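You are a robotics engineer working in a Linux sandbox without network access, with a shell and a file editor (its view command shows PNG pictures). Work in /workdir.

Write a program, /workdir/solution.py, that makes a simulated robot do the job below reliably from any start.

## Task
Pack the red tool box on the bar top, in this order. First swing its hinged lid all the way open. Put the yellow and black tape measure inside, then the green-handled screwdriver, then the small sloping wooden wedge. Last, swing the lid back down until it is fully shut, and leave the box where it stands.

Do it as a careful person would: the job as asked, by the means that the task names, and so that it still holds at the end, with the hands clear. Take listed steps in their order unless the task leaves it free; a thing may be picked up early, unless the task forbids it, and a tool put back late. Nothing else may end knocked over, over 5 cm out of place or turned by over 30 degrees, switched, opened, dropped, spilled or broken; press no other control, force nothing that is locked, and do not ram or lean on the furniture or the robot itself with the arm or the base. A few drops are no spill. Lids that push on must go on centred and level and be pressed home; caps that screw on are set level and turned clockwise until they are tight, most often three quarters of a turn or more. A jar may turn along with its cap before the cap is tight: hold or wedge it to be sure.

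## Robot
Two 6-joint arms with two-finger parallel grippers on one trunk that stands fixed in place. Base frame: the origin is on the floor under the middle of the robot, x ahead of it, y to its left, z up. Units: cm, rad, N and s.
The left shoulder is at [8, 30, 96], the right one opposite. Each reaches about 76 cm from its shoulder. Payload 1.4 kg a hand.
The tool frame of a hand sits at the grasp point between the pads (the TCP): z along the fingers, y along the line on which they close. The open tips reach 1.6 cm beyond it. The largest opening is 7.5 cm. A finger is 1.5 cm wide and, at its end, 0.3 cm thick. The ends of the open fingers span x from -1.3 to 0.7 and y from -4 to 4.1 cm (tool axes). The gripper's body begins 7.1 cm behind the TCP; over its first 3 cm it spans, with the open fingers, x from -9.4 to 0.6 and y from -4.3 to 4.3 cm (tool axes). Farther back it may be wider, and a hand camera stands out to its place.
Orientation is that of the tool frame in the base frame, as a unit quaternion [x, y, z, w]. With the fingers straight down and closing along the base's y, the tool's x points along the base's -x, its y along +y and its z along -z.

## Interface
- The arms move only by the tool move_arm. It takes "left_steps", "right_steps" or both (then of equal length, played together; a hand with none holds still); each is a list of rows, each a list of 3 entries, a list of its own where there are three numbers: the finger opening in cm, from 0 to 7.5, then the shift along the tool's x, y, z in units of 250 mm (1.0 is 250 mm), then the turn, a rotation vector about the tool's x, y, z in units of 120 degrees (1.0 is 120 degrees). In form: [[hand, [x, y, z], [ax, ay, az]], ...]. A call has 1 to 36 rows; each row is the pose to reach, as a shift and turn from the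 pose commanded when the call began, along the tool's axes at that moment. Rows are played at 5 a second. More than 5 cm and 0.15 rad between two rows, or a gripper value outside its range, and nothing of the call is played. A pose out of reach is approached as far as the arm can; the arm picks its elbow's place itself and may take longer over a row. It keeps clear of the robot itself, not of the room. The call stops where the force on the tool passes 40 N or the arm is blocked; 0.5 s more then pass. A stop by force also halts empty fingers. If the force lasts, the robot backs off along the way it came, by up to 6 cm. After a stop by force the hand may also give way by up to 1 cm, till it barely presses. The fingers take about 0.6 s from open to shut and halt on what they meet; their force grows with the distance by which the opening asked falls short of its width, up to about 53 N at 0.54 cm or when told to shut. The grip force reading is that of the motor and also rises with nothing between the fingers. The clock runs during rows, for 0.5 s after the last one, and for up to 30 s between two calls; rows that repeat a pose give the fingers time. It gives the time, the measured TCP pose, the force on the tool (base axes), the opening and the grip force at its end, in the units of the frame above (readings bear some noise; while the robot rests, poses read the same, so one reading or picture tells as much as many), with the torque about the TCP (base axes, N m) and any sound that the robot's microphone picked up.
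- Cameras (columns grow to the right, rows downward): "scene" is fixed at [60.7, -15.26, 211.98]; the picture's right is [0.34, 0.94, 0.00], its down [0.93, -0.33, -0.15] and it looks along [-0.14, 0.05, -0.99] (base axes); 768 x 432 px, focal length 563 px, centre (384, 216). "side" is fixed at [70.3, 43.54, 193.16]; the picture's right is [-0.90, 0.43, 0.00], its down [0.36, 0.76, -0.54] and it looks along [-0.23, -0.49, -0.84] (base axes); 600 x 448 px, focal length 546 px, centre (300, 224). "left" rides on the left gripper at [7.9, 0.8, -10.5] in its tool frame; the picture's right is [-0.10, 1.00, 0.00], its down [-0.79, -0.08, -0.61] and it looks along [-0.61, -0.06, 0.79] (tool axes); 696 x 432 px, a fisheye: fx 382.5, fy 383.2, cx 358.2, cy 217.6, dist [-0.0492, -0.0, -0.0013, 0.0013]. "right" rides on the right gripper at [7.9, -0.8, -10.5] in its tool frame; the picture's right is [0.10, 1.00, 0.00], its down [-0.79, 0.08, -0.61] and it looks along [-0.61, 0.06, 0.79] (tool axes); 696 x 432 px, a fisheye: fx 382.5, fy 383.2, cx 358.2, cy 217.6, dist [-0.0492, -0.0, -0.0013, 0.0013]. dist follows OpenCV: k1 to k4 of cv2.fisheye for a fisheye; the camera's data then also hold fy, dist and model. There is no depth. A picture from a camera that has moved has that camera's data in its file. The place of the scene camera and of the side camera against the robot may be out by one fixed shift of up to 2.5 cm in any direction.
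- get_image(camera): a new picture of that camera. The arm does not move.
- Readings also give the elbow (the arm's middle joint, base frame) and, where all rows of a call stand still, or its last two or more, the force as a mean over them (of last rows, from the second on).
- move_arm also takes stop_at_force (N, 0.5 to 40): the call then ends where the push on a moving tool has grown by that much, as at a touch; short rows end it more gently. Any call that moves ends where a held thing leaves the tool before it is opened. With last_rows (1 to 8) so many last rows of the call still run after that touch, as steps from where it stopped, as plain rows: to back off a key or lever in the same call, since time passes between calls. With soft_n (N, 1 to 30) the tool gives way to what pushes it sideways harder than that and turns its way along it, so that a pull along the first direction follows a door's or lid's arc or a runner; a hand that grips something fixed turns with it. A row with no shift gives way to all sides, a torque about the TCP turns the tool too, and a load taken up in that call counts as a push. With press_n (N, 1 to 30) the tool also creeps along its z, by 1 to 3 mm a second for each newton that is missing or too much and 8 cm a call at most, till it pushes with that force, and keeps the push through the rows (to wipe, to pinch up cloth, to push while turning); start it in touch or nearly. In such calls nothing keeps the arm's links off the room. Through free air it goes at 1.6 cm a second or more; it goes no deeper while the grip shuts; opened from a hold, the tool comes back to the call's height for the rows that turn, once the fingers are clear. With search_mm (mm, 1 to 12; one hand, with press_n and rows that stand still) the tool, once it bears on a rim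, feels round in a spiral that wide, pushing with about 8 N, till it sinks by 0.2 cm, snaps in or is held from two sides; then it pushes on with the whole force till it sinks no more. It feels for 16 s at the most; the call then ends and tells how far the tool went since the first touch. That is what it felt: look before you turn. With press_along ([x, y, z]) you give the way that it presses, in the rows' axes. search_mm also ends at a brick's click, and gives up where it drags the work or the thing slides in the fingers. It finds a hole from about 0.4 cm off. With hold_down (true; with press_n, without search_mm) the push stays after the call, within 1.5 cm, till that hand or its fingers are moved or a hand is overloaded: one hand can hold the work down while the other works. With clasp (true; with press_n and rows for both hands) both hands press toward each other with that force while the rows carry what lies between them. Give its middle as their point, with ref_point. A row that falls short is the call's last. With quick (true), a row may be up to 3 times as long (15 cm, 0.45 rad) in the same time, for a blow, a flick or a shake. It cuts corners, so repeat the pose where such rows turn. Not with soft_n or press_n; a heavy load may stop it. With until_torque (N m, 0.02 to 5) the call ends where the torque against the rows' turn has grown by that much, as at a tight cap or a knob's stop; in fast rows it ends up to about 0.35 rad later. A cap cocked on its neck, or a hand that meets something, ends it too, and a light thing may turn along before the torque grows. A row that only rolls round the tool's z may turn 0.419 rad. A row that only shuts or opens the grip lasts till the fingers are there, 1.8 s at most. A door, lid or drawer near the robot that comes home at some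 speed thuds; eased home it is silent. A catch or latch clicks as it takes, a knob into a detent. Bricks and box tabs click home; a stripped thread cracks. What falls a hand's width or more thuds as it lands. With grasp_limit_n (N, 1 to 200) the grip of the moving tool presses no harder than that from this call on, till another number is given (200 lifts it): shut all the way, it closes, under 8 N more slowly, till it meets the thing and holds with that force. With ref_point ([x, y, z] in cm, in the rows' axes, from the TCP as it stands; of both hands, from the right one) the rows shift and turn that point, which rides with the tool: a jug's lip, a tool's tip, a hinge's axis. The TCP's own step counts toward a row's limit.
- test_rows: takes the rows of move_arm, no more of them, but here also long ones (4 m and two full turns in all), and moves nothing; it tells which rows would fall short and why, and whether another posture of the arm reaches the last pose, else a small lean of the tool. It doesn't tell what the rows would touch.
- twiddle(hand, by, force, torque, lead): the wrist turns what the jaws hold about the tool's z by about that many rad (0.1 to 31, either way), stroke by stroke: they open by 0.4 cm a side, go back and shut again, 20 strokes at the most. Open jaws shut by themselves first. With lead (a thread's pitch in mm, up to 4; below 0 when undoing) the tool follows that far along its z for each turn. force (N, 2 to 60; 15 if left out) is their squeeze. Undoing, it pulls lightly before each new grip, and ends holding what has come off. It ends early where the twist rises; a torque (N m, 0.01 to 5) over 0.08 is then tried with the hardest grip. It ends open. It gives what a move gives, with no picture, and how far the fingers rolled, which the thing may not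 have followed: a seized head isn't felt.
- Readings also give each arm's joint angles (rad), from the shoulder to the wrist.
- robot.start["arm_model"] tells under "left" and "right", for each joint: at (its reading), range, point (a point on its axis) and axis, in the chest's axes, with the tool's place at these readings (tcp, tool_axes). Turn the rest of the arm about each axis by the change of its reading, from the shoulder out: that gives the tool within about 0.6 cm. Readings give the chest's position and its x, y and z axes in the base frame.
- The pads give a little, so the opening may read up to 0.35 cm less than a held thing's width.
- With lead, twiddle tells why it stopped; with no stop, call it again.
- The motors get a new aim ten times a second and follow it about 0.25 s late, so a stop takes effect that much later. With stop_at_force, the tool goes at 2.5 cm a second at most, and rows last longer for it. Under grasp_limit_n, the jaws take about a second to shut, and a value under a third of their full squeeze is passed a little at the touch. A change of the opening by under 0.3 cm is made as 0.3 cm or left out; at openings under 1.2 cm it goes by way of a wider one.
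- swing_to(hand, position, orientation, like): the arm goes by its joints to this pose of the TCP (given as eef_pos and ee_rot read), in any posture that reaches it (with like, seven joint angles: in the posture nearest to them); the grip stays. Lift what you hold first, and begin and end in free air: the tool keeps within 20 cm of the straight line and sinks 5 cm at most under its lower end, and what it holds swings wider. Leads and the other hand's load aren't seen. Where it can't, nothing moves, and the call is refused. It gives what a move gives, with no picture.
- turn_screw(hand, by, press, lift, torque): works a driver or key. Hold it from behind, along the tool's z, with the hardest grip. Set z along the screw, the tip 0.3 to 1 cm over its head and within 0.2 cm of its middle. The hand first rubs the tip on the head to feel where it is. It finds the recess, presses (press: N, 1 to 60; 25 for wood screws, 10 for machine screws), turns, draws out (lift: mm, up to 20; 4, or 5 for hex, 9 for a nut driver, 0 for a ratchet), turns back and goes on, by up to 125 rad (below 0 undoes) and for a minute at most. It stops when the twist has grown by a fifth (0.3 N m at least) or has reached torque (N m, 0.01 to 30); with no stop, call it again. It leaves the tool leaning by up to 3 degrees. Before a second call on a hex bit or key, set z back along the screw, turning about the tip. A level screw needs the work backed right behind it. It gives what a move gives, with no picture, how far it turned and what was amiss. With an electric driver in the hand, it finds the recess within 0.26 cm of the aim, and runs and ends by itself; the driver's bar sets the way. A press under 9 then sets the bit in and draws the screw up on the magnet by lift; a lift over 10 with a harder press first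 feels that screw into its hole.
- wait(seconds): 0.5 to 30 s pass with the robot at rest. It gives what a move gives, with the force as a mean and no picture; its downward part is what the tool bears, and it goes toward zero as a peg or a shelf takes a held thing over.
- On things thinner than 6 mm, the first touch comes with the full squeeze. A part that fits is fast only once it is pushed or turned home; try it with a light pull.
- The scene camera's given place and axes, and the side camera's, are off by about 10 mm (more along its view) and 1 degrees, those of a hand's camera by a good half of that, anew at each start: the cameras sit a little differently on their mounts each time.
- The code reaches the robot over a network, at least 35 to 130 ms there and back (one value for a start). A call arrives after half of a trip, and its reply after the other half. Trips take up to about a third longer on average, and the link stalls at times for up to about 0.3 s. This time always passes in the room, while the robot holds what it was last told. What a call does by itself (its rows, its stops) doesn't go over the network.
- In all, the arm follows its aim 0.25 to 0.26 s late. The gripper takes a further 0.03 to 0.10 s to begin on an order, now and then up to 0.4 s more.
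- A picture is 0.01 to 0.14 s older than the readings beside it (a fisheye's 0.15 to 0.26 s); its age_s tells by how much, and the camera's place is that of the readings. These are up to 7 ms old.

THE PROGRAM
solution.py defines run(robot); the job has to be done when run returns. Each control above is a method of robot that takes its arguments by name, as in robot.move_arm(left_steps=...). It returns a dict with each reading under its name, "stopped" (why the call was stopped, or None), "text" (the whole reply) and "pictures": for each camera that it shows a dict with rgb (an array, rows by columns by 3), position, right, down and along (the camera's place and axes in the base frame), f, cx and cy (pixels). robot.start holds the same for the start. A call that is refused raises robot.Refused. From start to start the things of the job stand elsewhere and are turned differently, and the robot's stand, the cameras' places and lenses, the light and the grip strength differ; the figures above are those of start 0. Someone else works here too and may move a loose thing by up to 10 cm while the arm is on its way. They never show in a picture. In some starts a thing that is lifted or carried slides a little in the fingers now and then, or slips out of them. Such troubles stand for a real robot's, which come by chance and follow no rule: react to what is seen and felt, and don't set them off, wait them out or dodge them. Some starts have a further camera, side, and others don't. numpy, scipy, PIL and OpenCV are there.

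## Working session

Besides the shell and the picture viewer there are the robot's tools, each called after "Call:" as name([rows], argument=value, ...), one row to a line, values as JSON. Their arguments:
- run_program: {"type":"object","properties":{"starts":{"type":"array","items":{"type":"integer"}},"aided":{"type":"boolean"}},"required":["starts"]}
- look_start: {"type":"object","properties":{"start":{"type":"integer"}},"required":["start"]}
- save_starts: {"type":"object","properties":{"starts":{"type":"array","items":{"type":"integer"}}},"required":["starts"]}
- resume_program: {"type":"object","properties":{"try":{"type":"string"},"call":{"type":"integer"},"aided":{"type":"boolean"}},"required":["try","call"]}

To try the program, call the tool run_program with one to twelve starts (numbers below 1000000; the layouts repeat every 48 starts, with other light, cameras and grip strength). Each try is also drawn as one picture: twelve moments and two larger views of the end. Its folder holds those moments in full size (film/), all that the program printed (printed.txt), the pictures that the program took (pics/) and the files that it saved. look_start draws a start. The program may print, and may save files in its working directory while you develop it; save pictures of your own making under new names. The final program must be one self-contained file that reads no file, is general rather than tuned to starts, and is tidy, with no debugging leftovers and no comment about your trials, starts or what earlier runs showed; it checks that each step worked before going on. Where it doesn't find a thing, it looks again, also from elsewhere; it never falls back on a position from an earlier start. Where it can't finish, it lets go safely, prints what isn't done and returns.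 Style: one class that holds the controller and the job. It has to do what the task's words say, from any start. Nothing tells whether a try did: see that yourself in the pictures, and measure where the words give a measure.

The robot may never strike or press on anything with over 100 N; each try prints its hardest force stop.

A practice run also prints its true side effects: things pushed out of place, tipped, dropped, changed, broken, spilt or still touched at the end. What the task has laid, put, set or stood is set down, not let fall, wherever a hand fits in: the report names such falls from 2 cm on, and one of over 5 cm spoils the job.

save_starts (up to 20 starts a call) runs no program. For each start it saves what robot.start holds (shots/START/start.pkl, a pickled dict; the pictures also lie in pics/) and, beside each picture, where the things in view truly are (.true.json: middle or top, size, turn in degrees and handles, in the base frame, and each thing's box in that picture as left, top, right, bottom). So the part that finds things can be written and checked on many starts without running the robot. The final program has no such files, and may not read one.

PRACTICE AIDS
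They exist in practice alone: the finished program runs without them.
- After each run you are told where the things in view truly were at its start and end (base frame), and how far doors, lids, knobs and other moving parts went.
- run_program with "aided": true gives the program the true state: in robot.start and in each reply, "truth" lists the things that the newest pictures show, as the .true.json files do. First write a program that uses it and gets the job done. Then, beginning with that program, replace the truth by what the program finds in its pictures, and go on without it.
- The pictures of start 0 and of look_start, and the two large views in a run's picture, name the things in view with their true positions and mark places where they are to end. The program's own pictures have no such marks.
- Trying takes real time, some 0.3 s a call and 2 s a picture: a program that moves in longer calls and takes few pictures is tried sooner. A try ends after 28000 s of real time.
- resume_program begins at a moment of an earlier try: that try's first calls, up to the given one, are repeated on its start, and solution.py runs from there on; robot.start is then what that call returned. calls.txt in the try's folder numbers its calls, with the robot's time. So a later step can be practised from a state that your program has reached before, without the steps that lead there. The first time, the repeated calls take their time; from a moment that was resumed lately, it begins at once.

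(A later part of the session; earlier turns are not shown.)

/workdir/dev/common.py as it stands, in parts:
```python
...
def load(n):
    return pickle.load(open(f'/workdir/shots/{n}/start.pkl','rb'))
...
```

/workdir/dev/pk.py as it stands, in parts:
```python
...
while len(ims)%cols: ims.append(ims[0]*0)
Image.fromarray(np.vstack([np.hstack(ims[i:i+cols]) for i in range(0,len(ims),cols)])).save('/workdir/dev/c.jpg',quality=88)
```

Call:
run_program(starts=[51,55,57,58,63,74,75,87,90,92,95], aided=true)

```text
start 51: the program ran to its end; ended at 121 s after 67 calls; force stops 0; side effects: none; picture: runs/015_start51/film.png
truly, at the start (base frame, cm): tool box lid middle [67.9, -10.8, 106.2], turned to -0.0 degrees (shut 0.0, open 105.0); tape measure middle [55.5, 28.8, 91.7], turned 142.0 degrees; tool box middle [68.0, -10.9, 95.6], turned -150.0 degrees; cross head screwdriver middle [73.2, -41.3, 90.8], turned -3.0 degrees; pine wedge middle [53.4, 5.4, 92.0], turned 30.0 degrees; dishwasher start button middle [45.0, 33.0, 81.9], slid to -0.0 (shut 0.0, open 0.2); tape measure lock middle [51.1, 30.7, 91.7], slid to 0.0 (shut 0.0, open 1.3); cancel button middle [45.0, 42.5, 81.5], slid to -0.0 (shut 0.0, open 0.2); tape hook middle [54.3, 34.2, 91.7], slid to -0.0 (shut 0.0, open 60.0); rinse program button middle [45.0, 47.5, 81.5], slid to -0.0 (shut 0.0, open 0.2); rapid program button middle [45.0, 49.8, 81.5], slid to -0.0 (shut 0.0, open 0.2); glass program button middle [45.0, 52.2, 81.5], slid to -0.0 (shut 0.0, open 0.2); eco program button middle [45.0, 54.5, 81.5], slid to -0.0 (shut 0.0, open 0.2); cooler door lock middle [45.1, -57.0, 85.1], turned to 0.0 degrees (shut 90.0, open 0.0); normal program button middle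 [45.0, 56.8, 81.5], slid to -0.0 (shut 0.0, open 0.2); heavy program button middle [45.0, 59.2, 81.5], slid to -0.0 (shut 0.0, open 0.2)
truly, at the end (base frame, cm): tool box lid middle [67.9, -10.8, 106.2], turned to -0.0 degrees (shut 0.0, open 105.0); tape measure middle [55.5, 28.8, 91.7], turned 142.0 degrees; tool box middle [68.0, -10.9, 95.6], turned -150.0 degrees; cross head screwdriver middle [73.2, -41.3, 90.8], turned -3.0 degrees; pine wedge middle [53.4, 5.4, 92.0], turned 30.0 degrees; tape measure lock middle [51.1, 30.7, 91.7], slid to 0.0 (shut 0.0, open 1.3); tape hook middle [54.3, 34.2, 91.7], slid to -0.0 (shut 0.0, open 60.0); dishwasher start button middle [45.0, 33.0, 81.9], slid to -0.0 (shut 0.0, open 0.2); cancel button middle [45.0, 42.5, 81.5], slid to -0.0 (shut 0.0, open 0.2); rinse program button middle [45.0, 47.5, 81.5], slid to -0.0 (shut 0.0, open 0.2); rapid program button middle [45.0, 49.8, 81.5], slid to -0.0 (shut 0.0, open 0.2); cooler door lock middle [45.1, -57.0, 85.1], turned to 0.0 degrees (shut 90.0, open 0.0); glass program button middle [45.0, 52.2, 81.5], slid to -0.0 (shut 0.0, open 0.2); eco program button middle [45.0, 54.5, 81.5], slid to -0.0 (shut 0.0, open 0.2); normal program button middle [45.0, 56.8, 81.5], slid to -0.0 (shut 0.0, open 0.2); heavy program button middle [45.0, 59.2, 81.5], slid to -0.0 (shut 0.0, open 0.2)
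truly, parts that move: tool box lid turns from 0 (shut) to 105 (open) degrees: -0 at the start, -0 to -0 on the way, -0 at the end; dishwasher start button slides from 0 (shut) to 2 (open) mm: -0 at the start, -0 to -0 on the way, -0 at the end; tape measure lock slides from 0 (shut) to 13 (open) mm: 0 at the start, 0 to 0 on the way, 0 at the end; cancel button slides from 0 (shut) to 2 (open) mm: -0 at the start, -0 to -0 on the way, -0 at the end; tape hook slides from 0 (shut) to 600 (open) mm: -0 at the start, -0 to -0 on the way, -0 at the end; rinse program button slides from 0 (shut) to 2 (open) mm: -0 at the start, -0 to -0 on the way, -0 at the end; rapid program button slides from 0 (shut) to 2 (open) mm: -0 at the start, -0 to -0 on the way, -0 at the end; glass program button slides from 0 (shut) to 2 (open) mm: -0 at the start, -0 to -0 on the way, -0 at the end
park True 0.009480501999999946
park True 0.009588192000000051
left 335 0.9375
  view True [ 1.12  0.02  1.58  0.82  2.38 -0.1 ] 0.9375 0.0
  view True [ 0.21  0.54  0.69  1.25  1.04 -0.5 ] 0.9375 0.0
  view True [ 0.52 -0.32  2.    0.39  1.62 -0.93] 0.875 0.0
  view True [1.02 0.46 0.74 1.2  2.08 1.72] 0.875 0.0
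  view True [ 1.   -0.05  1.92  0.2   2.08  1.81] 0.875 0.0
  view True [ 0.76  0.36  0.87  1.1   1.96 -1.18] 0.875 0.0
right 325 1.0
  view True [-0.51 -0.26  1.85  0.76  0.73 -1.84] 1.0 0.0
  view True [ 0.76 -0.49  1.77  0.97  1.93  1.45] 1.0 0.0
  view True [ 0.1  -0.38  1.54  1.07  1.51 -1.25] 0.9375 0.0
  view True [ 0.13 -0.12  1.13  1.36  1.23  1.18] 0.9375 0.0
  view True [-0.44 -0.02  1.35  1.43  0.71 -0.11] 0.9375 0.0
  view True [1.14 0.16 1.16 1.4  2.4  1.84] 0.9375 0.0
settle True [0.02 0.08 0.05] [  1.59   8.95 -17.63  11.82  -2.49   0.  ]
settle True [ 0.01 -0.11 -0.01] [0. 0. 0. 0. 0. 0.]
settle True [ 0.03 -0.06  0.07] [ 0.04 -3.86 -3.43  1.4   0.82  2.05]
settle False [0.2  0.26 0.02] [ -0.84  -4.58   2.75 -11.82   0.46  -0.49]

start 55: the program ran to its end; ended at 105 s after 58 calls; force stops 0; side effects: none; picture: runs/015_start55/film.png
truly, at the start (base frame, cm): tool box lid middle [57.9, -1.0, 106.2], turned to -0.0 degrees (shut 0.0, open 105.0); tape measure middle [57.5, 36.1, 91.7], turned -130.0 degrees; tool box middle [58.0, -1.1, 95.6], turned -150.0 degrees; cross head screwdriver middle [52.0, -49.2, 90.8], turned -24.0 degrees; pine wedge middle [43.4, 15.2, 92.0], turned 30.0 degrees; cooler door lock middle [35.1, -27.0, 85.1], turned to 0.0 degrees (shut 90.0, open 0.0); tape measure lock middle [55.5, 31.8, 91.7], slid to 0.0 (shut 0.0, open 1.3); mixer bottle middle [53.0, -22.0, 70.4], turned -50.0 degrees; dishwasher start button middle [35.0, 63.0, 81.9], slid to -0.0 (shut 0.0, open 0.2); cooler can door middle [37.2, -26.4, 49.4], turned to 0.0 degrees (shut 0.0, open 100.0)
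truly, at the end (base frame, cm): tool box lid middle [57.9, -1.0, 106.2], turned to -0.0 degrees (shut 0.0, open 105.0); tape measure middle [57.5, 36.1, 91.7], turned -130.0 degrees; tool box middle [58.0, -1.1, 95.6], turned -150.0 degrees; cross head screwdriver middle [52.0, -49.2, 90.8], turned -24.0 degrees; pine wedge middle [43.4, 15.2, 92.0], turned 30.0 degrees; cooler door lock middle [35.1, -27.0, 85.1], turned to 0.0 degrees (shut 90.0, open 0.0); tape hook middle [52.1, 35.0, 91.7], slid to -0.0 (shut 0.0, open 60.0); tape measure lock middle [55.5, 31.8, 91.7], slid to 0.0 (shut 0.0, open 1.3)
truly, parts that move: tool box lid turns from 0 (shut) to 105 (open) degrees: -0 at the start, -0 to -0 on the way, -0 at the end; cooler door lock turns from 90 (shut) to 0 (open) degrees: 0 at the start, 0 to 0 on the way, 0 at the end; tape measure lock slides from 0 (shut) to 13 (open) mm: 0 at the start, 0 to 0 on the way, 0 at the end; dishwasher start button slides from 0 (shut) to 2 (open) mm: -0 at the start, -0 to -0 on the way, -0 at the end; cooler can door turns from 0 (shut) to 100 (open) degrees: 0 at the start, 0 to 0 on the way, 0 at the end; tape hook slides from 0 (shut) to 600 (open) mm: -0 at the start, -0 to -0 on the way, -0 at the end; cooler top wine rack slides from 0 (shut) to 300 (open) mm: 0 at the start, 0 to 0 on the way, 0 at the end; half driven screw slides from 0 (shut) to 16 (open) mm: 9.6 at the start, 9.6 to 9.6 on the way, 9.6 at the end
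park True 0.00910059799999996
park True 0.006778563000000015
left 426 0.9375
  view True [ 1.07 -0.22  1.43  1.34  2.13  0.43] 0.9375 0.0
  view True [-0.17 -0.33  1.64  1.3   0.82 -0.14] 0.875 0.0
  view True [ 0.55 -0.3   1.69  0.85  1.7  -1.34] 0.875 0.0
  view True [ 0.53 -0.07  1.27  1.15  1.43  1.66] 0.8125 0.0
  view True [ 0.81 -0.82  2.37  0.46  1.75  1.6 ] 0.8125 0.0
  view True [ 1.16 -0.95  2.28  0.84  2.38 -0.8 ] 0.8125 0.2
right 278 1.0
  view True [ 0.1  -0.77  2.05  0.85  1.29 -1.37] 1.0 0.0
  view True [ 0.96 -0.22  1.39  1.21  1.93  1.77] 0.9375 0.0
  view True [ 0.24 -0.55  1.62  1.2   1.14  1.32] 0.9375 0.0
  view True [ 0.87 -1.2   2.41  0.74  1.78  1.59] 0.9375 0.0
  view True [-0.33 -0.16  1.74  1.24  0.57 -0.06] 0.875 0.0
  view True [ 0.85 -0.59  2.27  0.42  2.11 -0.9 ] 0.875 0.0
settle True [-0.1  -0.05  0.03] [0. 0. 0. 0. 0. 0.]
settle True [-0.1   0.07 -0.08] [0. 0. 0. 0. 0. 0.]
settle True [-0.08 -0.11  0.07] [  1.81 -14.69  10.11  -1.95   0.     0.  ]
settle True [ 0.03 -0.07 -0.04] [ 0.55 -0.11 -1.38 -1.95 -1.98  0.65]

start 57: the program ran to its end; ended at 117 s after 56 calls; force stops 0; side effects: none; picture: runs/015_start57/film.png
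truly, at the start (base frame, cm): tool box lid middle [62.9, -6.3, 106.2], turned to -0.0 degrees (shut 0.0, open 105.0); tape measure middle [43.8, 26.2, 91.7], turned 93.0 degrees; tool box middle [63.0, -6.4, 95.6], turned -150.0 degrees; cross head screwdriver middle [44.3, -47.9, 90.8], turned -91.0 degrees; pine wedge middle [48.4, 9.9, 92.0], turned 30.0 degrees; tape measure lock middle [42.4, 30.8, 91.7], slid to 0.0 (shut 0.0, open 1.3); dishwasher start button middle [40.0, 38.0, 81.9], slid to -0.0 (shut 0.0, open 0.2); tape hook middle [47.1, 30.7, 91.7], slid to -0.0 (shut 0.0, open 60.0); cooler door lock middle [40.1, -52.0, 85.1], turned to 0.0 degrees (shut 90.0, open 0.0); cancel button middle [40.0, 47.5, 81.5], slid to -0.0 (shut 0.0, open 0.2); rinse program button middle [40.0, 52.5, 81.5], slid to -0.0 (shut 0.0, open 0.2); rapid program button middle [40.0, 54.8, 81.5], slid to -0.0 (shut 0.0, open 0.2); glass program button middle [40.0, 57.2, 81.5], slid to -0.0 (shut 0.0, open 0.2); eco program button middle [40.0, 59.5, 81.5], slid to -0.0 (shut 0.0, open 0.2); normal program button middle [40.0, 61.8, 81.5], slid to -0.0 (shut 0.0, open 0.2); heavy program button middle [40.0, 64.2, 81.5], slid to -0.0 (shut 0.0, open 0.2)
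truly, at the end (base frame, cm): tool box lid middle [62.9, -6.3, 106.2], turned to -0.0 degrees (shut 0.0, open 105.0); tape measure middle [43.8, 26.2, 91.7], turned 93.0 degrees; tool box middle [63.0, -6.4, 95.6], turned -150.0 degrees; cross head screwdriver middle [44.3, -47.9, 90.8], turned -91.0 degrees; pine wedge middle [48.4, 9.9, 92.0], turned 30.0 degrees; tape measure lock middle [42.4, 30.8, 91.7], slid to 0.0 (shut 0.0, open 1.3); tape hook middle [47.1, 30.7, 91.7], slid to -0.0 (shut 0.0, open 60.0); dishwasher start button middle [40.0, 38.0, 81.9], slid to -0.0 (shut 0.0, open 0.2); cooler door lock middle [40.1, -52.0, 85.1], turned to 0.0 degrees (shut 90.0, open 0.0)
truly, parts that move: tool box lid turns from 0 (shut) to 105 (open) degrees: -0 at the start, -0 to -0 on the way, -0 at the end; tape measure lock slides from 0 (shut) to 13 (open) mm: 0 at the start, 0 to 0 on the way, 0 at the end; dishwasher start button slides from 0 (shut) to 2 (open) mm: -0 at the start, -0 to -0 on the way, -0 at the end; tape hook slides from 0 (shut) to 600 (open) mm: -0 at the start, -0 to -0 on the way, -0 at the end; cooler door lock turns from 90 (shut) to 0 (open) degrees: 0 at the start, 0 to 0 on the way, 0 at the end; cancel button slides from 0 (shut) to 2 (open) mm: -0 at the start, -0 to -0 on the way, -0 at the end; rinse program button slides from 0 (shut) to 2 (open) mm: -0 at the start, -0 to -0 on the way, -0 at the end; rapid program button slides from 0 (shut) to 2 (open) mm: -0 at the start, -0 to -0 on the way, -0 at the end
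park True 0.009620535000000041
park True 0.009221693999999947
left 430 0.9375
  view True [ 1.23 -0.15  1.72  0.97  2.46  0.05] 0.9375 0.0
  view True [ 0.14 -0.15  1.55  0.99  1.1  -0.43] 0.9375 0.0
  view True [0.84 0.28 0.9  1.19 1.84 1.94] 0.875 0.0
  view True [-0.07  0.64  0.81  1.18  0.62 -1.88] 0.875 0.0
  view True [ 1.09 -0.28  2.1   0.27  2.17  1.87] 0.875 0.3
  view True [ 0.7  -0.35  1.63  0.93  1.89 -1.15] 0.875 0.0
right 314 1.0
  view True [ 0.64 -0.37  1.5   1.14  1.69  1.56] 1.0 0.0
  view True [-0.52 -0.31  1.86  0.9   0.66 -1.88] 1.0 0.0
  view True [ 1.15 -0.51  1.85  1.21  2.45 -0.08] 0.9375 0.0
  view True [ 0.22 -0.72  1.97  0.84  1.54 -1.44] 0.9375 0.0
  view True [-0.04 -0.37  1.61  1.16  0.99  0.7 ] 0.9375 0.0
  view True [-0.06 -0.06  1.05  1.35  1.21 -1.95] 0.9375 0.0
settle True [-0.09 -0.07 -0.03] [-1.08 -1.19  0.    3.01 -1.59  0.  ]
settle True [-0.09  0.02  0.06] [0. 0. 0. 0. 0. 0.]
settle True [ 0.08  0.04 -0.07] [ 0.    0.   -2.16 -1.41  0.    0.  ]
settle True [-0.04  0.09 -0.02] [-0.5   0.    4.73 -1.41 -3.64  0.  ]

start 58: the program ran to its end; ended at 109 s after 55 calls; force stops 0; side effects: none; picture: runs/015_start58/film.png
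truly, at the start (base frame, cm): tool box lid middle [57.9, 10.9, 106.2], turned to -0.0 degrees (shut 0.0, open 105.0); tape measure middle [46.6, 51.2, 91.7], turned 144.0 degrees; tool box middle [58.0, 10.8, 95.6], turned -150.0 degrees; cross head screwdriver middle [48.9, -25.7, 90.8], turned 146.0 degrees; pine wedge middle [43.4, 27.1, 92.0], turned 30.0 degrees; cooler door lock middle [35.1, -32.0, 85.1], turned to 0.0 degrees (shut 90.0, open 0.0); tape measure lock middle [42.1, 53.0, 91.7], slid to 0.0 (shut 0.0, open 1.3); dishwasher start button middle [35.0, 58.0, 81.9], slid to -0.0 (shut 0.0, open 0.2); mixer bottle middle [53.0, -27.0, 70.4], turned -50.0 degrees; tape hook middle [45.2, 56.6, 91.7], slid to -0.0 (shut 0.0, open 60.0); cancel button middle [35.0, 67.5, 81.5], slid to -0.0 (shut 0.0, open 0.2); cooler can door middle [37.2, -31.4, 49.4], turned to 0.0 degrees (shut 0.0, open 100.0); beer bottle middle [56.1, 7.2, 64.9], turned -90.0 degrees; rinse program button middle [35.0, 72.4, 81.5], slid to -0.0 (shut 0.0, open 0.2)
truly, at the end (base frame, cm): tool box lid middle [57.9, 10.9, 106.2], turned to -0.0 degrees (shut 0.0, open 105.0); tape measure middle [46.6, 51.2, 91.7], turned 144.0 degrees; tool box middle [58.0, 10.8, 95.6], turned -150.0 degrees; cross head screwdriver middle [48.9, -25.7, 90.8], turned 146.0 degrees; pine wedge middle [43.4, 27.1, 92.0], turned 30.0 degrees; cooler door lock middle [35.1, -32.0, 85.1], turned to 0.0 degrees (shut 90.0, open 0.0); tape measure lock middle [42.1, 53.0, 91.7], slid to 0.0 (shut 0.0, open 1.3)
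truly, parts that move: tool box lid turns from 0 (shut) to 105 (open) degrees: -0 at the start, -0 to -0 on the way, -0 at the end; cooler door lock turns from 90 (shut) to 0 (open) degrees: 0 at the start, 0 to 0 on the way, 0 at the end; tape measure lock slides from 0 (shut) to 13 (open) mm: 0 at the start, 0 to 0 on the way, 0 at the end; dishwasher start button slides from 0 (shut) to 2 (open) mm: -0 at the start, -0 to -0 on the way, -0 at the end; tape hook slides from 0 (shut) to 600 (open) mm: -0 at the start, -0 to -0 on the way, -0 at the end; cancel button slides from 0 (shut) to 2 (open) mm: -0 at the start, -0 to -0 on the way, -0 at the end; cooler can door turns from 0 (shut) to 100 (open) degrees: 0 at the start, 0 to 0 on the way, 0 at the end; rinse program button slides from 0 (shut) to 2 (open) mm: -0 at the start, -0 to -0 on the way, -0 at the end
park True 0.008980943999999935
park True 0.00913929899999999
left 347 0.9375
  view True [ 1.14 -0.44  1.87  1.2   2.44  0.33] 0.9375 0.0
  view True [ 0.32 -0.48  1.59  1.25  1.62 -0.45] 0.875 0.0
  view True [-0.05 -0.86  2.02  1.03  1.03  1.2 ] 0.875 0.0
  view True [-0.22 -0.26  1.23  1.42  1.15 -1.87] 0.875 0.0
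  view True [ 0.78 -1.02  2.39  0.66  1.9   1.67] 0.875 0.0
  view True [ 0.84 -1.14  2.4   0.77  2.22 -1.15] 0.875 0.2
right 307 1.0
  view True [ 1.23 -0.02  1.17  1.41  2.36 -0.65] 1.0 0.0
  view True [ 0.41 -0.56  1.99  0.67  1.42 -1.29] 1.0 0.0
  view True [ 0.05  0.08  1.03  1.35  1.01 -1.62] 0.9375 0.0
  view True [ 0.84 -0.09  1.09  1.31  1.6   1.63] 0.9375 0.0
  view True [ 1.14 -0.39  2.33  0.11  2.34 -1.02] 0.9375 0.0
  view True [-0.11 -0.25  1.79  1.11  0.62  0.11] 0.9375 0.0
settle True [0.   0.07 0.09] [0. 0. 0. 0. 0. 0.]
settle True [-0.1   0.05 -0.03] [0. 0. 0. 0. 0. 0.]
settle True [-0.06  0.01  0.04] [0. 0. 0. 0. 0. 0.]
settle True [0.06 0.07 0.04] [ 0.48 -4.57  5.52 -5.56 -0.46  0.  ]

start 63: the program ran to its end; ended at 115 s after 68 calls; force stops 0; side effects: none; picture: runs/015_start63/film.png
truly, at the start (base frame, cm): tool box lid middle [67.9, -4.7, 106.2], turned to -0.0 degrees (shut 0.0, open 105.0); tape measure middle [63.7, 34.3, 91.7], turned -108.0 degrees; tool box middle [68.0, -4.8, 95.6], turned -150.0 degrees; cross head screwdriver middle [73.5, -38.4, 90.8], turned 11.0 degrees; pine wedge middle [53.4, 11.5, 92.0], turned 30.0 degrees; cooler door lock middle [45.1, -27.0, 85.1], turned to 0.0 degrees (shut 90.0, open 0.0); tape hook middle [59.0, 31.2, 91.7], slid to -0.0 (shut 0.0, open 60.0); tape measure lock middle [63.4, 29.5, 91.7], slid to 0.0 (shut 0.0, open 1.3); dishwasher start button middle [45.0, 63.0, 81.9], slid to -0.0 (shut 0.0, open 0.2); cooler can door middle [47.2, -26.4, 49.4], turned to 0.0 degrees (shut 0.0, open 100.0); cancel button middle [45.0, 72.5, 81.5], slid to -0.0 (shut 0.0, open 0.2)
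truly, at the end (base frame, cm): tool box lid middle [67.9, -4.7, 106.2], turned to -0.0 degrees (shut 0.0, open 105.0); tape measure middle [63.7, 34.3, 91.7], turned -108.0 degrees; tool box middle [68.0, -4.8, 95.6], turned -150.0 degrees; cross head screwdriver middle [73.6, -38.5, 90.8], turned 9.0 degrees; pine wedge middle [53.4, 11.5, 92.0], turned 30.0 degrees; cooler door lock middle [45.1, -27.0, 85.1], turned to 0.0 degrees (shut 90.0, open 0.0); tape hook middle [59.0, 31.2, 91.7], slid to -0.0 (shut 0.0, open 60.0); tape measure lock middle [63.4, 29.5, 91.7], slid to 0.0 (shut 0.0, open 1.3); dishwasher start button middle [45.0, 63.0, 81.9], slid to -0.0 (shut 0.0, open 0.2)
truly, parts that move: tool box lid turns from 0 (shut) to 105 (open) degrees: -0 at the start, -0 to -0 on the way, -0 at the end; cooler door lock turns from 90 (shut) to 0 (open) degrees: 0 at the start, 0 to 0 on the way, 0 at the end; tape hook slides from 0 (shut) to 600 (open) mm: -0 at the start, -0 to -0 on the way, -0 at the end; tape measure lock slides from 0 (shut) to 13 (open) mm: 0 at the start, 0 to 0 on the way, 0 at the end; dishwasher start button slides from 0 (shut) to 2 (open) mm: -0 at the start, -0 to -0 on the way, -0 at the end; cooler can door turns from 0 (shut) to 100 (open) degrees: 0 at the start, 0 to 0 on the way, 0 at the end; cancel button slides from 0 (shut) to 2 (open) mm: -0 at the start, -0 to -0 on the way, -0 at the end; cooler top wine rack slides from 0 (shut) to 300 (open) mm: 0 at the start, 0 to 0 on the way, 0 at the end
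park True 0.010542159999999967
park True 0.009418558999999993
left 389 0.9375
  view True [ 1.1  -0.07  1.66  0.88  2.42 -0.04] 0.9375 0.0
  view True [ 0.05 -0.07  1.48  1.04  0.96  0.12] 0.875 0.0
  view True [ 0.52  0.08  1.35  0.8   1.7  -1.35] 0.875 0.0
  view True [0.76 0.49 0.59 1.29 1.83 1.92] 0.875 0.0
  view True [ 0.67 -0.39  2.19  0.19  1.65  1.56] 0.875 0.0
  view True [1.22 0.24 1.17 1.15 2.35 1.68] 0.9375 0.0
right 316 1.0
  view True [-0.37 -0.22  1.82  0.7   0.77 -1.78] 1.0 0.0
  view True [ 0.8  -0.43  1.75  0.92  1.89  1.42] 1.0 0.0
  view True [ 0.11  0.31  0.77  1.29  1.31 -1.76] 1.0 0.0
  view True [ 0.56 -0.62  2.1   0.61  1.94 -1.04] 0.9375 0.0
  view True [1.15 0.25 1.02 1.36 2.35 1.96] 0.9375 0.0
  view True [-0.14 -0.38  1.77  1.02  0.9   0.35] 0.9375 0.0
settle True [-0.08  0.08  0.03] [-0.01 -4.67  9.67 -6.06 -1.62  2.26]
settle True [ 0.09  0.07 -0.01] [0. 0. 0. 0. 0. 0.]
settle True [ 0.   -0.07 -0.1 ] [ 0.   -1.71  0.    1.71 -3.59  0.  ]
settle False [-0.24  0.03  0.1 ] [ 0.14 -6.74  4.73 -0.71  0.41  0.25]

start 74: the program ran to its end; ended at 107 s after 65 calls; force stops 0; side effects: none; picture: runs/015_start74/film.png
truly, at the start (base frame, cm): tool box lid middle [67.9, -8.1, 106.2], turned to -0.0 degrees (shut 0.0, open 105.0); tape measure middle [51.2, 31.4, 91.7], turned -107.0 degrees; tool box middle [68.0, -8.2, 95.6], turned -150.0 degrees; cross head screwdriver middle [75.7, -38.2, 90.8], turned -33.0 degrees; pine wedge middle [53.4, 8.1, 92.0], turned 30.0 degrees; dishwasher start button middle [45.0, 33.0, 81.9], slid to -0.0 (shut 0.0, open 0.2); tape hook middle [46.5, 28.3, 91.7], slid to -0.0 (shut 0.0, open 60.0); tape measure lock middle [50.9, 26.6, 91.7], slid to 0.0 (shut 0.0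, open 1.3); rinse program button middle [45.0, 47.5, 81.5], slid to -0.0 (shut 0.0, open 0.2); rapid program button middle [45.0, 49.8, 81.5], slid to -0.0 (shut 0.0, open 0.2); glass program button middle [45.0, 52.2, 81.5], slid to -0.0 (shut 0.0, open 0.2); cooler door lock middle [45.1, -57.0, 85.1], turned to 0.0 degrees (shut 90.0, open 0.0); eco program button middle [45.0, 54.5, 81.5], slid to -0.0 (shut 0.0, open 0.2); normal program button middle [45.0, 56.8, 81.5], slid to -0.0 (shut 0.0, open 0.2); heavy program button middle [45.0, 59.2, 81.5], slid to -0.0 (shut 0.0, open 0.2); cooler top wine rack middle [74.4, -27.2, 71.0], slid to 0.0 (shut 0.0, open 30.0)
truly, at the end (base frame, cm): tool box lid middle [67.9, -8.1, 106.2], turned to -0.0 degrees (shut 0.0, open 105.0); tape measure middle [51.2, 31.4, 91.7], turned -107.0 degrees; tool box middle [68.0, -8.2, 95.6], turned -150.0 degrees; cross head screwdriver middle [75.8, -38.2, 90.8], turned -33.0 degrees; pine wedge middle [53.4, 8.1, 92.0], turned 30.0 degrees; tape hook middle [46.5, 28.3, 91.7], slid to -0.0 (shut 0.0, open 60.0); tape measure lock middle [50.9, 26.6, 91.7], slid to 0.0 (shut 0.0, open 1.3); dishwasher start button middle [45.0, 33.0, 81.9], slid to -0.0 (shut 0.0, open 0.2); cancel button middle [45.0, 42.5, 81.5], slid to -0.0 (shut 0.0, open 0.2); rinse program button middle [45.0, 47.5, 81.5], slid to -0.0 (shut 0.0, open 0.2); rapid program button middle [45.0, 49.8, 81.5], slid to -0.0 (shut 0.0, open 0.2); cooler door lock middle [45.1, -57.0, 85.1], turned to 0.0 degrees (shut 90.0, open 0.0); glass program button middle [45.0, 52.2, 81.5], slid to -0.0 (shut 0.0, open 0.2); eco program button middle [45.0, 54.5, 81.5], slid to -0.0 (shut 0.0, open 0.2); normal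 program button middle [45.0, 56.8, 81.5], slid to -0.0 (shut 0.0, open 0.2); heavy program button middle [45.0, 59.2, 81.5], slid to -0.0 (shut 0.0, open 0.2)
truly, parts that move: tool box lid turns from 0 (shut) to 105 (open) degrees: -0 at the start, -0 to -0 on the way, -0 at the end; dishwasher start button slides from 0 (shut) to 2 (open) mm: -0 at the start, -0 to -0 on the way, -0 at the end; tape hook slides from 0 (shut) to 600 (open) mm: -0 at the start, -0 to -0 on the way, -0 at the end; tape measure lock slides from 0 (shut) to 13 (open) mm: 0 at the start, 0 to 0 on the way, 0 at the end; rinse program button slides from 0 (shut) to 2 (open) mm: -0 at the start, -0 to -0 on the way, -0 at the end; rapid program button slides from 0 (shut) to 2 (open) mm: -0 at the start, -0 to -0 on the way, -0 at the end; glass program button slides from 0 (shut) to 2 (open) mm: -0 at the start, -0 to -0 on the way, -0 at the end; cooler door lock turns from 90 (shut) to 0 (open) degrees: 0 at the start, 0 to 0 on the way, 0 at the end
park True 0.009599578000000109
park True 0.008296753999999962
left 362 0.9375
  view True [ 1.11 -0.02  1.62  0.84  2.39 -0.08] 0.9375 0.0
  view True [ 0.19  0.02  1.4   0.95  1.14 -0.37] 0.9375 0.0
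  view True [ 0.68 -0.14  1.38  0.99  1.56  1.55] 0.875 0.0
  view True [1.04 0.6  0.73 1.21 2.28 1.2 ] 0.875 0.0
  view True [ 0.74  0.29  0.96  1.07  1.97 -1.17] 0.875 0.0
  view True [ 0.67 -0.44  2.26  0.13  1.88 -1.31] 0.8125 0.0
right 317 1.0
  view True [-0.45 -0.25  1.84  0.73  0.75 -1.81] 1.0 0.0
  view True [ 0.21  0.24  0.68  1.42  1.55 -1.72] 1.0 0.0
  view True [ 0.77 -0.47  1.76  0.95  1.91  1.43] 1.0 0.0
  view True [-0.29 -0.15  1.78  0.82  0.63  0.87] 0.9375 0.0
  view True [ 0.54 -0.66  2.11  0.65  1.95 -1.04] 0.9375 0.0
  view True [1.16 0.17 1.14 1.38 2.39 1.81] 0.9375 0.0
settle True [-0.12 -0.12 -0.02] [0. 0. 0. 0. 0. 0.]
settle True [ 0.04  0.05 -0.03] [ 2.69  3.37 -7.76  0.    0.    0.  ]
settle False [ 0.13 -0.07  0.01] [ 2.12 -3.91  8.29 -7.36  1.3   2.05]
settle True [ 0.02  0.   -0.01] [-2.29 -1.44 -1.76  1.08 -0.87 -0.09]

start 75: the program ran to its end; ended at 123 s after 73 calls; force stops 0; side effects: none; picture: runs/015_start75/film.png
truly, at the start (base frame, cm): tool box lid middle [62.9, -3.8, 106.2], turned to -0.0 degrees (shut 0.0, open 105.0); tape measure middle [66.6, 30.2, 91.7], turned -105.0 degrees; tool box middle [63.0, -3.9, 95.6], turned -150.0 degrees; cross head screwdriver middle [60.0, -34.3, 90.8], turned 44.0 degrees; pine wedge middle [48.4, 12.3, 92.0], turned 30.0 degrees; cooler door lock middle [40.1, -27.0, 85.1], turned to 0.0 degrees (shut 90.0, open 0.0); mixer bottle middle [58.0, -22.0, 70.4], turned -50.0 degrees; dishwasher start button middle [40.0, 63.0, 81.9], slid to -0.0 (shut 0.0, open 0.2); drink can middle [62.9, -30.3, 65.4], turned -90.0 degrees; cooler can door middle [42.2, -26.4, 49.4], turned to 0.0 degrees (shut 0.0, open 100.0); cancel button middle [40.0, 72.5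, 81.5], slid to -0.0 (shut 0.0, open 0.2); beer bottle middle [61.1, 12.2, 64.9], turned -90.0 degrees
truly, at the end (base frame, cm): tool box lid middle [62.9, -3.8, 106.2], turned to -0.0 degrees (shut 0.0, open 105.0); tape measure middle [66.6, 30.2, 91.7], turned -105.0 degrees; tool box middle [63.0, -3.9, 95.6], turned -150.0 degrees; cross head screwdriver middle [60.0, -34.3, 90.8], turned 44.0 degrees; pine wedge middle [48.4, 12.3, 92.0], turned 30.0 degrees; cooler door lock middle [40.1, -27.0, 85.1], turned to 0.0 degrees (shut 90.0, open 0.0); tape hook middle [62.1, 26.9, 91.7], slid to -0.0 (shut 0.0, open 60.0); tape measure lock middle [66.6, 25.4, 91.7], slid to 0.0 (shut 0.0, open 1.3)
truly, parts that move: tool box lid turns from 0 (shut) to 105 (open) degrees: -0 at the start, -0 to -0 on the way, -0 at the end; cooler door lock turns from 90 (shut) to 0 (open) degrees: 0 at the start, 0 to 0 on the way, 0 at the end; dishwasher start button slides from 0 (shut) to 2 (open) mm: -0 at the start, -0 to -0 on the way, -0 at the end; cooler can door turns from 0 (shut) to 100 (open) degrees: 0 at the start, 0 to 0 on the way, 0 at the end; cancel button slides from 0 (shut) to 2 (open) mm: -0 at the start, -0 to -0 on the way, -0 at the end; tape hook slides from 0 (shut) to 600 (open) mm: -0 at the start, -0 to -0 on the way, -0 at the end; tape measure lock slides from 0 (shut) to 13 (open) mm: 0 at the start, 0 to 0 on the way, 0 at the end; cooler top wine rack slides from 0 (shut) to 300 (open) mm: 0 at the start, 0 to 0 on the way, 0 at the end
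park True 0.00977953499999995
park True 0.00968076200000001
left 440 0.9375
  view True [ 1.23 -0.19  1.75  1.01  2.47  0.09] 0.9375 0.0
  view True [-0.02 -0.21  1.58  1.12  0.9   0.03] 0.875 0.0
  view True [ 0.54 -0.1   1.53  0.8   1.7  -1.35] 0.875 0.0
  view True [0.83 0.23 0.98 1.18 1.86 1.95] 0.875 0.0
  view True [ 0.74 -0.58  2.29  0.29  1.69  1.58] 0.875 0.0
  view True [-0.13  0.59  0.89  1.18  0.61 -1.91] 0.8125 0.0
right 316 1.0
  view True [ 0.95 -0.55  1.78  1.03  1.98  1.49] 1.0 0.0
  view True [-0.03 -0.71  2.09  0.72  1.22 -1.5 ] 1.0 0.0
  view True [-0.38  0.24  1.14  1.36  0.7  -1.75] 0.9375 0.0
  view True [ 0.24 -0.19  1.18  1.38  1.22  1.17] 0.9375 0.0
  view True [ 0.68 -0.77  2.14  0.74  1.99 -1.01] 0.9375 0.0
  view True [ 0.29  0.09  0.87  1.38  1.54 -1.73] 0.875 0.0
settle False [ 0.2  -0.14  0.04] [-0.77 -3.56  4.12  0.84  1.42  0.  ]
settle True [-0.   0.1 -0. ] [  0.77  12.45 -20.96   7.28   0.     0.  ]
settle False [0.23 0.09 0.56] [-0.09 -3.38 -8.99 -0.3  -1.73 -0.22]
settle True [-0.06 -0.08 -0.03] [-0.42 -3.63  4.29 -5.06 -5.67 -0.22]

start 87: the program ran to its end; ended at 112 s after 65 calls; force stops 0; side effects: none; picture: runs/015_start87/film.png
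truly, at the start (base frame, cm): tool box lid middle [62.9, 14.3, 106.2], turned to -0.0 degrees (shut 0.0, open 105.0); tape measure middle [57.3, 46.8, 91.7], turned -120.0 degrees; tool box middle [63.0, 14.2, 95.6], turned -150.0 degrees; cross head screwdriver middle [55.4, -13.6, 90.8], turned 18.0 degrees; pine wedge middle [48.4, 30.5, 92.0], turned 30.0 degrees; cooler door lock middle [40.1, -27.0, 85.1], turned to 0.0 degrees (shut 90.0, open 0.0); tape hook middle [52.1, 44.8, 91.7], slid to -0.0 (shut 0.0, open 60.0); tape measure lock middle [56.0, 42.2, 91.7], slid to 0.0 (shut 0.0, open 1.3); mixer bottle middle [58.0, -22.0, 70.4], turned -50.0 degrees; dishwasher start button middle [40.0, 63.0, 81.9], slid to -0.0 (shut 0.0, open 0.2); drink can middle [62.9, -30.3, 65.4], turned -90.0 degrees; cooler can door middle [42.2, -26.4, 49.4], turned to 0.0 degrees (shut 0.0, open 100.0); cancel button middle [40.0, 72.5, 81.5], slid to -0.0 (shut 0.0, open 0.2); beer bottle middle [61.1, 12.2, 64.9], turned -90.0 degrees
truly, at the end (base frame, cm): tool box lid middle [62.9, 14.3, 106.2], turned to -0.0 degrees (shut 0.0, open 105.0); tape measure middle [57.3, 46.8, 91.7], turned -120.0 degrees; tool box middle [63.0, 14.2, 95.6], turned -150.0 degrees; cross head screwdriver middle [55.4, -13.6, 90.8], turned 18.0 degrees; pine wedge middle [48.4, 30.5, 92.0], turned 30.0 degrees; cooler door lock middle [40.1, -27.0, 85.1], turned to 0.0 degrees (shut 90.0, open 0.0); tape hook middle [52.1, 44.8, 91.7], slid to -0.0 (shut 0.0, open 60.0); tape measure lock middle [56.0, 42.2, 91.7], slid to 0.0 (shut 0.0, open 1.3); dishwasher start button middle [40.0, 63.0, 81.9], slid to -0.0 (shut 0.0, open 0.2)
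truly, parts that move: tool box lid turns from 0 (shut) to 105 (open) degrees: -0 at the start, -0 to -0 on the way, -0 at the end; cooler door lock turns from 90 (shut) to 0 (open) degrees: 0 at the start, 0 to 0 on the way, 0 at the end; tape hook slides from 0 (shut) to 600 (open) mm: -0 at the start, -0 to -0 on the way, -0 at the end; tape measure lock slides from 0 (shut) to 13 (open) mm: 0 at the start, 0 to 0 on the way, 0 at the end; dishwasher start button slides from 0 (shut) to 2 (open) mm: -0 at the start, -0 to -0 on the way, -0 at the end; cooler can door turns from 0 (shut) to 100 (open) degrees: 0 at the start, 0 to 0 on the way, 0 at the end; cancel button slides from 0 (shut) to 2 (open) mm: -0 at the start, -0 to -0 on the way, -0 at the end; rinse program button slides from 0 (shut) to 2 (open) mm: -0 at the start, -0 to -0 on the way, -0 at the end
park True 0.011001010000000089
park True 0.008991446999999986
left 387 0.9375
  view True [ 1.19 -0.29  1.78  1.36  2.57  0.44] 0.9375 0.0
  view True [ 0.16 -0.4   1.75  0.89  1.31  1.47] 0.875 0.0
  view True [ 0.64 -0.57  2.06  0.74  2.1  -0.55] 0.875 0.0
  view True [-0.49 -0.36  1.65  1.36  0.79 -0.2 ] 0.875 0.0
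  view True [-0.03 -0.15  1.24  1.23  1.37 -1.78] 0.875 0.0
  view True [-0.32 -0.95  2.46  0.58  0.78  1.17] 0.875 0.0
right 283 1.0
  view True [ 0.52 -0.14  1.39  0.98  1.56 -1.21] 1.0 0.0
  view True [1.33 0.43 0.77 1.35 2.3  1.85] 1.0 0.0
  view True [ 1.11 -0.34  1.87  0.62  1.97  1.57] 0.9375 0.0
  view True [0.07 0.17 1.17 1.28 0.78 0.1 ] 0.9375 0.0
  view True [ 1.27 -0.05  1.65  0.85  2.5  -0.44] 0.9375 0.0
  view True [ 0.22 -0.31  2.    0.51  0.87  0.9 ] 0.9375 0.0
settle False [ 0.26  0.09 -0.03] [ 1.68 -1.54 -2.85 -1.6  -1.24  0.  ]
settle True [-0.01 -0.11  0.01] [-0.73 -1.36  0.    0.   -1.3   0.  ]
settle True [-0.09  0.02  0.04] [ 0.7  -1.25 -4.89  3.18  0.    0.  ]
settle True [ 0.09 -0.08 -0.03] [ 2.08 -1.25 -1.21  3.18  0.    0.  ]

start 90: the program ran to its end; ended at 109 s after 55 calls; force stops 0; side effects: none; picture: runs/015_start90/film.png
truly, at the start (base frame, cm): tool box lid middle [62.9, 19.6, 106.2], turned to -0.0 degrees (shut 0.0, open 105.0); tape measure middle [59.8, 59.6, 91.7], turned -69.0 degrees; tool box middle [63.0, 19.5, 95.6], turned -150.0 degrees; cross head screwdriver middle [47.0, -13.8, 90.8], turned 61.0 degrees; pine wedge middle [48.4, 35.8, 92.0], turned 30.0 degrees; cooler door lock middle [40.1, -27.0, 85.1], turned to 0.0 degrees (shut 90.0, open 0.0); mixer bottle middle [58.0, -22.0, 70.4], turned -50.0 degrees; dishwasher start button middle [40.0, 63.0, 81.9], slid to -0.0 (shut 0.0, open 0.2); tape hook middle [58.1, 54.3, 91.7], slid to -0.0 (shut 0.0, open 60.0); drink can middle [62.9, -30.3, 65.4], turned -90.0 degrees; cooler can door middle [42.2, -26.4, 49.4], turned to 0.0 degrees (shut 0.0, open 100.0); tape measure lock middle [62.6, 55.7, 91.7], slid to 0.0 (shut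 0.0, open 1.3); cancel button middle [40.0, 72.5, 81.5], slid to -0.0 (shut 0.0, open 0.2); beer bottle middle [61.1, 12.2, 64.9], turned -90.0 degrees
truly, at the end (base frame, cm): tool box lid middle [62.9, 19.6, 106.2], turned to -0.0 degrees (shut 0.0, open 105.0); tape measure middle [59.8, 59.6, 91.7], turned -69.0 degrees; tool box middle [63.0, 19.5, 95.6], turned -150.0 degrees; cross head screwdriver middle [47.0, -13.8, 90.8], turned 61.0 degrees; pine wedge middle [48.4, 35.8, 92.0], turned 30.0 degrees; cooler door lock middle [40.1, -27.0, 85.1], turned to 0.0 degrees (shut 90.0, open 0.0); tape hook middle [58.1, 54.3, 91.7], slid to -0.0 (shut 0.0, open 60.0); dishwasher start button middle [40.0, 63.0, 81.9], slid to -0.0 (shut 0.0, open 0.2)
truly, parts that move: tool box lid turns from 0 (shut) to 105 (open) degrees: -0 at the start, -0 to -0 on the way, -0 at the end; cooler door lock turns from 90 (shut) to 0 (open) degrees: 0 at the start, 0 to 0 on the way, 0 at the end; dishwasher start button slides from 0 (shut) to 2 (open) mm: -0 at the start, -0 to -0 on the way, -0 at the end; tape hook slides from 0 (shut) to 600 (open) mm: -0 at the start, -0 to -0 on the way, -0 at the end; cooler can door turns from 0 (shut) to 100 (open) degrees: 0 at the start, 0 to 0 on the way, 0 at the end; tape measure lock slides from 0 (shut) to 13 (open) mm: 0 at the start, 0 to 0 on the way, 0 at the end; cancel button slides from 0 (shut) to 2 (open) mm: -0 at the start, -0 to -0 on the way, -0 at the end; rinse program button slides from 0 (shut) to 2 (open) mm: -0 at the start, -0 to -0 on the way, -0 at the end
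park True 0.009953613000000083
park True 0.011879829000000064
left 359 0.9375
  view True [ 1.07 -0.23  1.45  1.41  2.32  1.87] 0.9375 0.0
  view True [ 0.06 -0.43  1.76  0.92  1.31  1.47] 0.875 0.0
  view True [ 0.58 -0.61  2.08  0.78  2.12 -0.52] 0.875 0.0
  view True [-0.63 -0.37  1.65  1.41  0.77 -0.26] 0.875 0.0
  view True [-0.13 -0.19  1.28  1.24  1.35 -1.78] 0.875 0.0
  view True [-0.48 -0.98  2.45  0.66  0.72  1.13] 0.875 0.0
right 239 1.0
  view True [ 0.71 -0.33  2.1   0.26  1.71 -1.  ] 1.0 0.0
  view True [1.19 0.39 0.86 1.14 2.11 1.7 ] 1.0 0.0
  view True [ 0.35 -0.13  1.6   0.85  1.02  0.48] 0.9375 0.0
  view True [ 1.26  0.04  1.57  0.78  2.46 -0.52] 0.9375 0.0
  view True [ 0.81  0.34  0.64  1.34  1.86 -1.21] 0.9375 0.0
  view True [ 1.06 -0.34  2.1   0.27  1.88  1.55] 0.9375 0.0
settle True [ 0.05  0.11 -0.09] [0. 0. 0. 0. 0. 0.]
settle True [ 0.07 -0.02  0.12] [-0.24 -0.81  0.    0.58  0.    0.  ]
settle True [-0.1  -0.07  0.02] [0. 0. 0. 0. 0. 0.]
settle True [0.01 0.05 0.07] [0. 0. 0. 0. 0. 0.]

start 92: the program ran to its end; ended at 98 s after 55 calls; force stops 0; side effects: none; picture: runs/015_start92/film.png
truly, at the start (base frame, cm): tool box lid middle [57.9, 9.0, 106.2], turned to -0.0 degrees (shut 0.0, open 105.0); tape measure middle [58.3, 43.3, 91.7], turned -173.0 degrees; tool box middle [58.0, 8.9, 95.6], turned -150.0 degrees; cross head screwdriver middle [62.7, -33.9, 90.8], turned -56.0 degrees; pine wedge middle [43.4, 25.2, 92.0], turned 30.0 degrees; cooler door lock middle [35.1, -32.0, 85.1], turned to 0.0 degrees (shut 90.0, open 0.0); tape measure lock middle [53.8, 41.5, 91.7], slid to 0.0 (shut 0.0, open 1.3); tape hook middle [53.6, 46.2, 91.7], slid to -0.0 (shut 0.0, open 60.0); dishwasher start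 button middle [35.0, 58.0, 81.9], slid to -0.0 (shut 0.0, open 0.2); mixer bottle middle [53.0, -27.0, 70.4], turned -50.0 degrees; drink can middle [57.9, -35.3, 65.4], turned -90.0 degrees; cancel button middle [35.0, 67.5, 81.5], slid to -0.0 (shut 0.0, open 0.2); cooler can door middle [37.2, -31.4, 49.4], turned to 0.0 degrees (shut 0.0, open 100.0); beer bottle middle [56.1, 7.2, 64.9], turned -90.0 degrees
truly, at the end (base frame, cm): tool box lid middle [57.9, 9.0, 106.2], turned to -0.0 degrees (shut 0.0, open 105.0); tape measure middle [58.3, 43.3, 91.7], turned -173.0 degrees; tool box middle [58.0, 8.9, 95.6], turned -150.0 degrees; cross head screwdriver middle [62.7, -33.9, 90.8], turned -56.0 degrees; pine wedge middle [43.4, 25.2, 92.0], turned 30.0 degrees; cooler door lock middle [35.1, -32.0, 85.1], turned to 0.0 degrees (shut 90.0, open 0.0); tape measure lock middle [53.8, 41.5, 91.7], slid to 0.0 (shut 0.0, open 1.3); tape hook middle [53.6, 46.2, 91.7], slid to -0.0 (shut 0.0, open 60.0); dishwasher start button middle [35.0, 58.0, 81.9], slid to -0.0 (shut 0.0, open 0.2)
truly, parts that move: tool box lid turns from 0 (shut) to 105 (open) degrees: -0 at the start, -0 to -0 on the way, -0 at the end; cooler door lock turns from 90 (shut) to 0 (open) degrees: 0 at the start, 0 to 0 on the way, 0 at the end; tape measure lock slides from 0 (shut) to 13 (open) mm: 0 at the start, 0 to 0 on the way, 0 at the end; tape hook slides from 0 (shut) to 600 (open) mm: -0 at the start, -0 to -0 on the way, -0 at the end; dishwasher start button slides from 0 (shut) to 2 (open) mm: -0 at the start, -0 to -0 on the way, -0 at the end; cancel button slides from 0 (shut) to 2 (open) mm: -0 at the start, -0 to -0 on the way, -0 at the end; cooler can door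 turns from 0 (shut) to 100 (open) degrees: 0 at the start, 0 to 0 on the way, 0 at the end; half driven screw slides from 0 (shut) to 16 (open) mm: 9.6 at the start, 9.6 to 9.6 on the way, 9.6 at the end
park True 0.010052280999999996
park True 0.010246237999999908
left 363 0.9375
  view True [ 1.15 -0.43  1.88  1.17  2.43  0.3 ] 0.9375 0.0
  view True [ 0.36 -0.46  1.58  1.24  1.63 -0.45] 0.875 0.0
  view True [-0.34 -0.21  1.43  1.43  0.92 -0.9 ] 0.875 0.0
  view True [-0.4  -1.01  2.43  0.81  0.61  1.01] 0.875 0.0
  view True [ 0.79 -1.    2.38  0.63  1.87  1.66] 0.875 0.0
  view True [ 0.09 -0.23  1.41  1.23  1.12  1.39] 0.875 0.0
right 322 1.0
  view True [ 0.44 -0.37  1.54  1.06  1.51 -1.25] 1.0 0.0
  view True [1.28 0.02 1.3  1.16 2.22 1.85] 1.0 0.0
  view True [ 0.71 -0.83  2.21  0.68  1.5   1.19] 0.9375 0.3
  view True [-0.04 -0.29  1.82  0.99  0.72  0.15] 0.9375 0.0
  view True [ 1.16 -0.24  1.65  1.01  2.32 -0.55] 0.9375 0.0
  view True [ 0.76 -0.65  2.33  0.33  1.85 -1.07] 0.9375 0.0
settle True [-0.04 -0.01 -0.04] [  0.    10.13 -13.92   8.95   0.     0.  ]
settle True [-0.11  0.06  0.04] [0. 0. 0. 0. 0. 0.]
settle True [-0.04 -0.02 -0.08] [ 0.    0.   -4.94  4.67  0.    0.  ]
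settle True [ 0.02 -0.09 -0.02] [ 0.    0.   -4.94  4.67  0.    0.  ]

start 95: the program ran to its end; ended at 99 s after 54 calls; force stops 0; side effects: none; picture: runs/015_start95/film.png
truly, at the start (base frame, cm): tool box lid middle [52.9, 5.1, 106.2], turned to -0.0 degrees (shut 0.0, open 105.0); tape measure middle [51.7, 34.9, 91.7], turned 23.0 degrees; tool box middle [53.0, 5.0, 95.6], turned -150.0 degrees; cross head screwdriver middle [49.8, -39.2, 90.8], turned -115.0 degrees; pine wedge middle [38.4, 21.3, 92.0], turned 30.0 degrees; cooler door lock middle [30.1, -27.0, 85.1], turned to 0.0 degrees (shut 90.0, open 0.0); tape measure lock middle [55.5, 37.8, 91.7], slid to 0.0 (shut 0.0, open 1.3); dishwasher start button middle [30.0, 63.0, 81.9], slid to -0.0 (shut 0.0, open 0.2); plywood offcut middle [62.5, -63.8, 90.4], turned -87.0 degrees
truly, at the end (base frame, cm): tool box lid middle [52.9, 5.1, 106.2], turned to -0.0 degrees (shut 0.0, open 105.0); tape measure middle [51.7, 34.9, 91.7], turned 23.0 degrees; tool box middle [53.0, 5.0, 95.6], turned -150.0 degrees; cross head screwdriver middle [49.8, -39.2, 90.8], turned -115.0 degrees; pine wedge middle [38.4, 21.3, 92.0], turned 30.0 degrees; cooler door lock middle [30.1, -27.0, 85.1], turned to 0.0 degrees (shut 90.0, open 0.0); tape measure lock middle [55.5, 37.8, 91.7], slid to 0.0 (shut 0.0, open 1.3)
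truly, parts that move: tool box lid turns from 0 (shut) to 105 (open) degrees: -0 at the start, -0 to -0 on the way, -0 at the end; cooler door lock turns from 90 (shut) to 0 (open) degrees: 0 at the start, 0 to 0 on the way, 0 at the end; tape measure lock slides from 0 (shut) to 13 (open) mm: 0 at the start, 0 to 0 on the way, 0 at the end; dishwasher start button slides from 0 (shut) to 2 (open) mm: -0 at the start, -0 to -0 on the way, -0 at the end; tape hook slides from 0 (shut) to 600 (open) mm: -0 at the start, -0 to -0 on the way, -0 at the end; half driven screw slides from 0 (shut) to 16 (open) mm: 9.6 at the start, 9.6 to 9.6 on the way, 9.6 at the end; cooler top wine rack slides from 0 (shut) to 300 (open) mm: 0 at the start, 0 to 0 on the way, 0 at the end
park True 0.009167792999999924
park True 0.008804931000000016
left 337 0.875
  view True [ 0.9  -0.74  1.72  1.31  2.11 -0.96] 0.875 0.0
  view True [ 0.47 -0.32  1.46  1.21  1.43  1.66] 0.875 0.0
  view True [-0.14 -0.73  1.93  1.2   1.02 -0.42] 0.875 0.0
  view True [ 1.23 -0.1   1.5   1.32  2.32  1.5 ] 0.875 0.3
  view True [ 0.45 -1.01  2.49  0.49  1.64 -1.21] 0.75 0.3
  view True [ 0.4   0.18  0.99  1.41  1.5  -0.72] 0.75 0.0
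right 283 1.0
  view True [ 0.32 -0.88  2.23  0.73  1.35 -1.09] 1.0 0.0
  view True [ 0.51 -0.12  1.17  1.3   1.56 -1.46] 1.0 0.0
  view True [ 0.81 -0.2   1.3   1.23  1.63  1.85] 0.9375 0.0
  view True [-0.15 -0.34  1.62  1.43  0.73  0.02] 0.9375 0.0
  view True [ 1.17 -0.66  1.94  1.05  2.24 -0.51] 0.9375 0.0
  view True [ 0.78 -0.76  2.44  0.29  1.64  1.67] 0.875 0.0
settle True [-0.05 -0.06 -0.02] [0. 0. 0. 0. 0. 0.]
settle True [ 0.09  0.02 -0.1 ] [ 1.41 -0.93 -2.22 -1.48  0.    0.  ]
settle True [-0.1   0.04 -0.03] [0. 0. 0. 0. 0. 0.]
settle True [-0.    0.08 -0.01] [0. 0. 0. 0. 0. 0.]
```

```bash
cd /workdir/dev; cat > env.py <<'E'
import pickle,glob,sys,time,os
from PIL import Image
for f in ('a_head','b_model'): exec(open('/workdir/src/%s.py'%f).read())
np.set_printoptions(precision=2,suppress=True,linewidth=190)
def logs(pat='01[45]_*'):
    return {int(f.split('start')[1].split('/')[0]):pickle.load(open(f,'rb')) for f in sorted(glob.glob('/workdir/runs/%s/log.pkl'%pat))}
def mosaic(ims,cols,W=464,H=None,name='c.jpg'):
    H=H or int(W*432/696);ims=[cv2.resize(np.ascontiguousarray(i),(W,H),interpolation=cv2.INTER_AREA if i.shape[1]>W else cv2.INTER_CUBIC) for i in ims]
    while len(ims)%cols: ims.append(ims[0]*0)
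    Image.fromarray(np.vstack([np.hstack(ims[i:i+cols]) for i in range(0,len(ims),cols)])).save('/workdir/dev/'+name,quality=88)
def label(im,t):
    im=np.ascontiguousarray(im).copy();cv2.putText(im,str(t),(5,24),0,.8,(255,0,255),2);return im
E
python3 - <<'E'
from env import *
L=logs();print(list(L))
mosaic([label(e['p']['rgb'],n) for n in L for e in L[n] if e['tag']=='park'],4,450)
E
```

```text
[50, 51, 55, 57, 58, 63, 74, 75, 87, 90, 92, 95]
```

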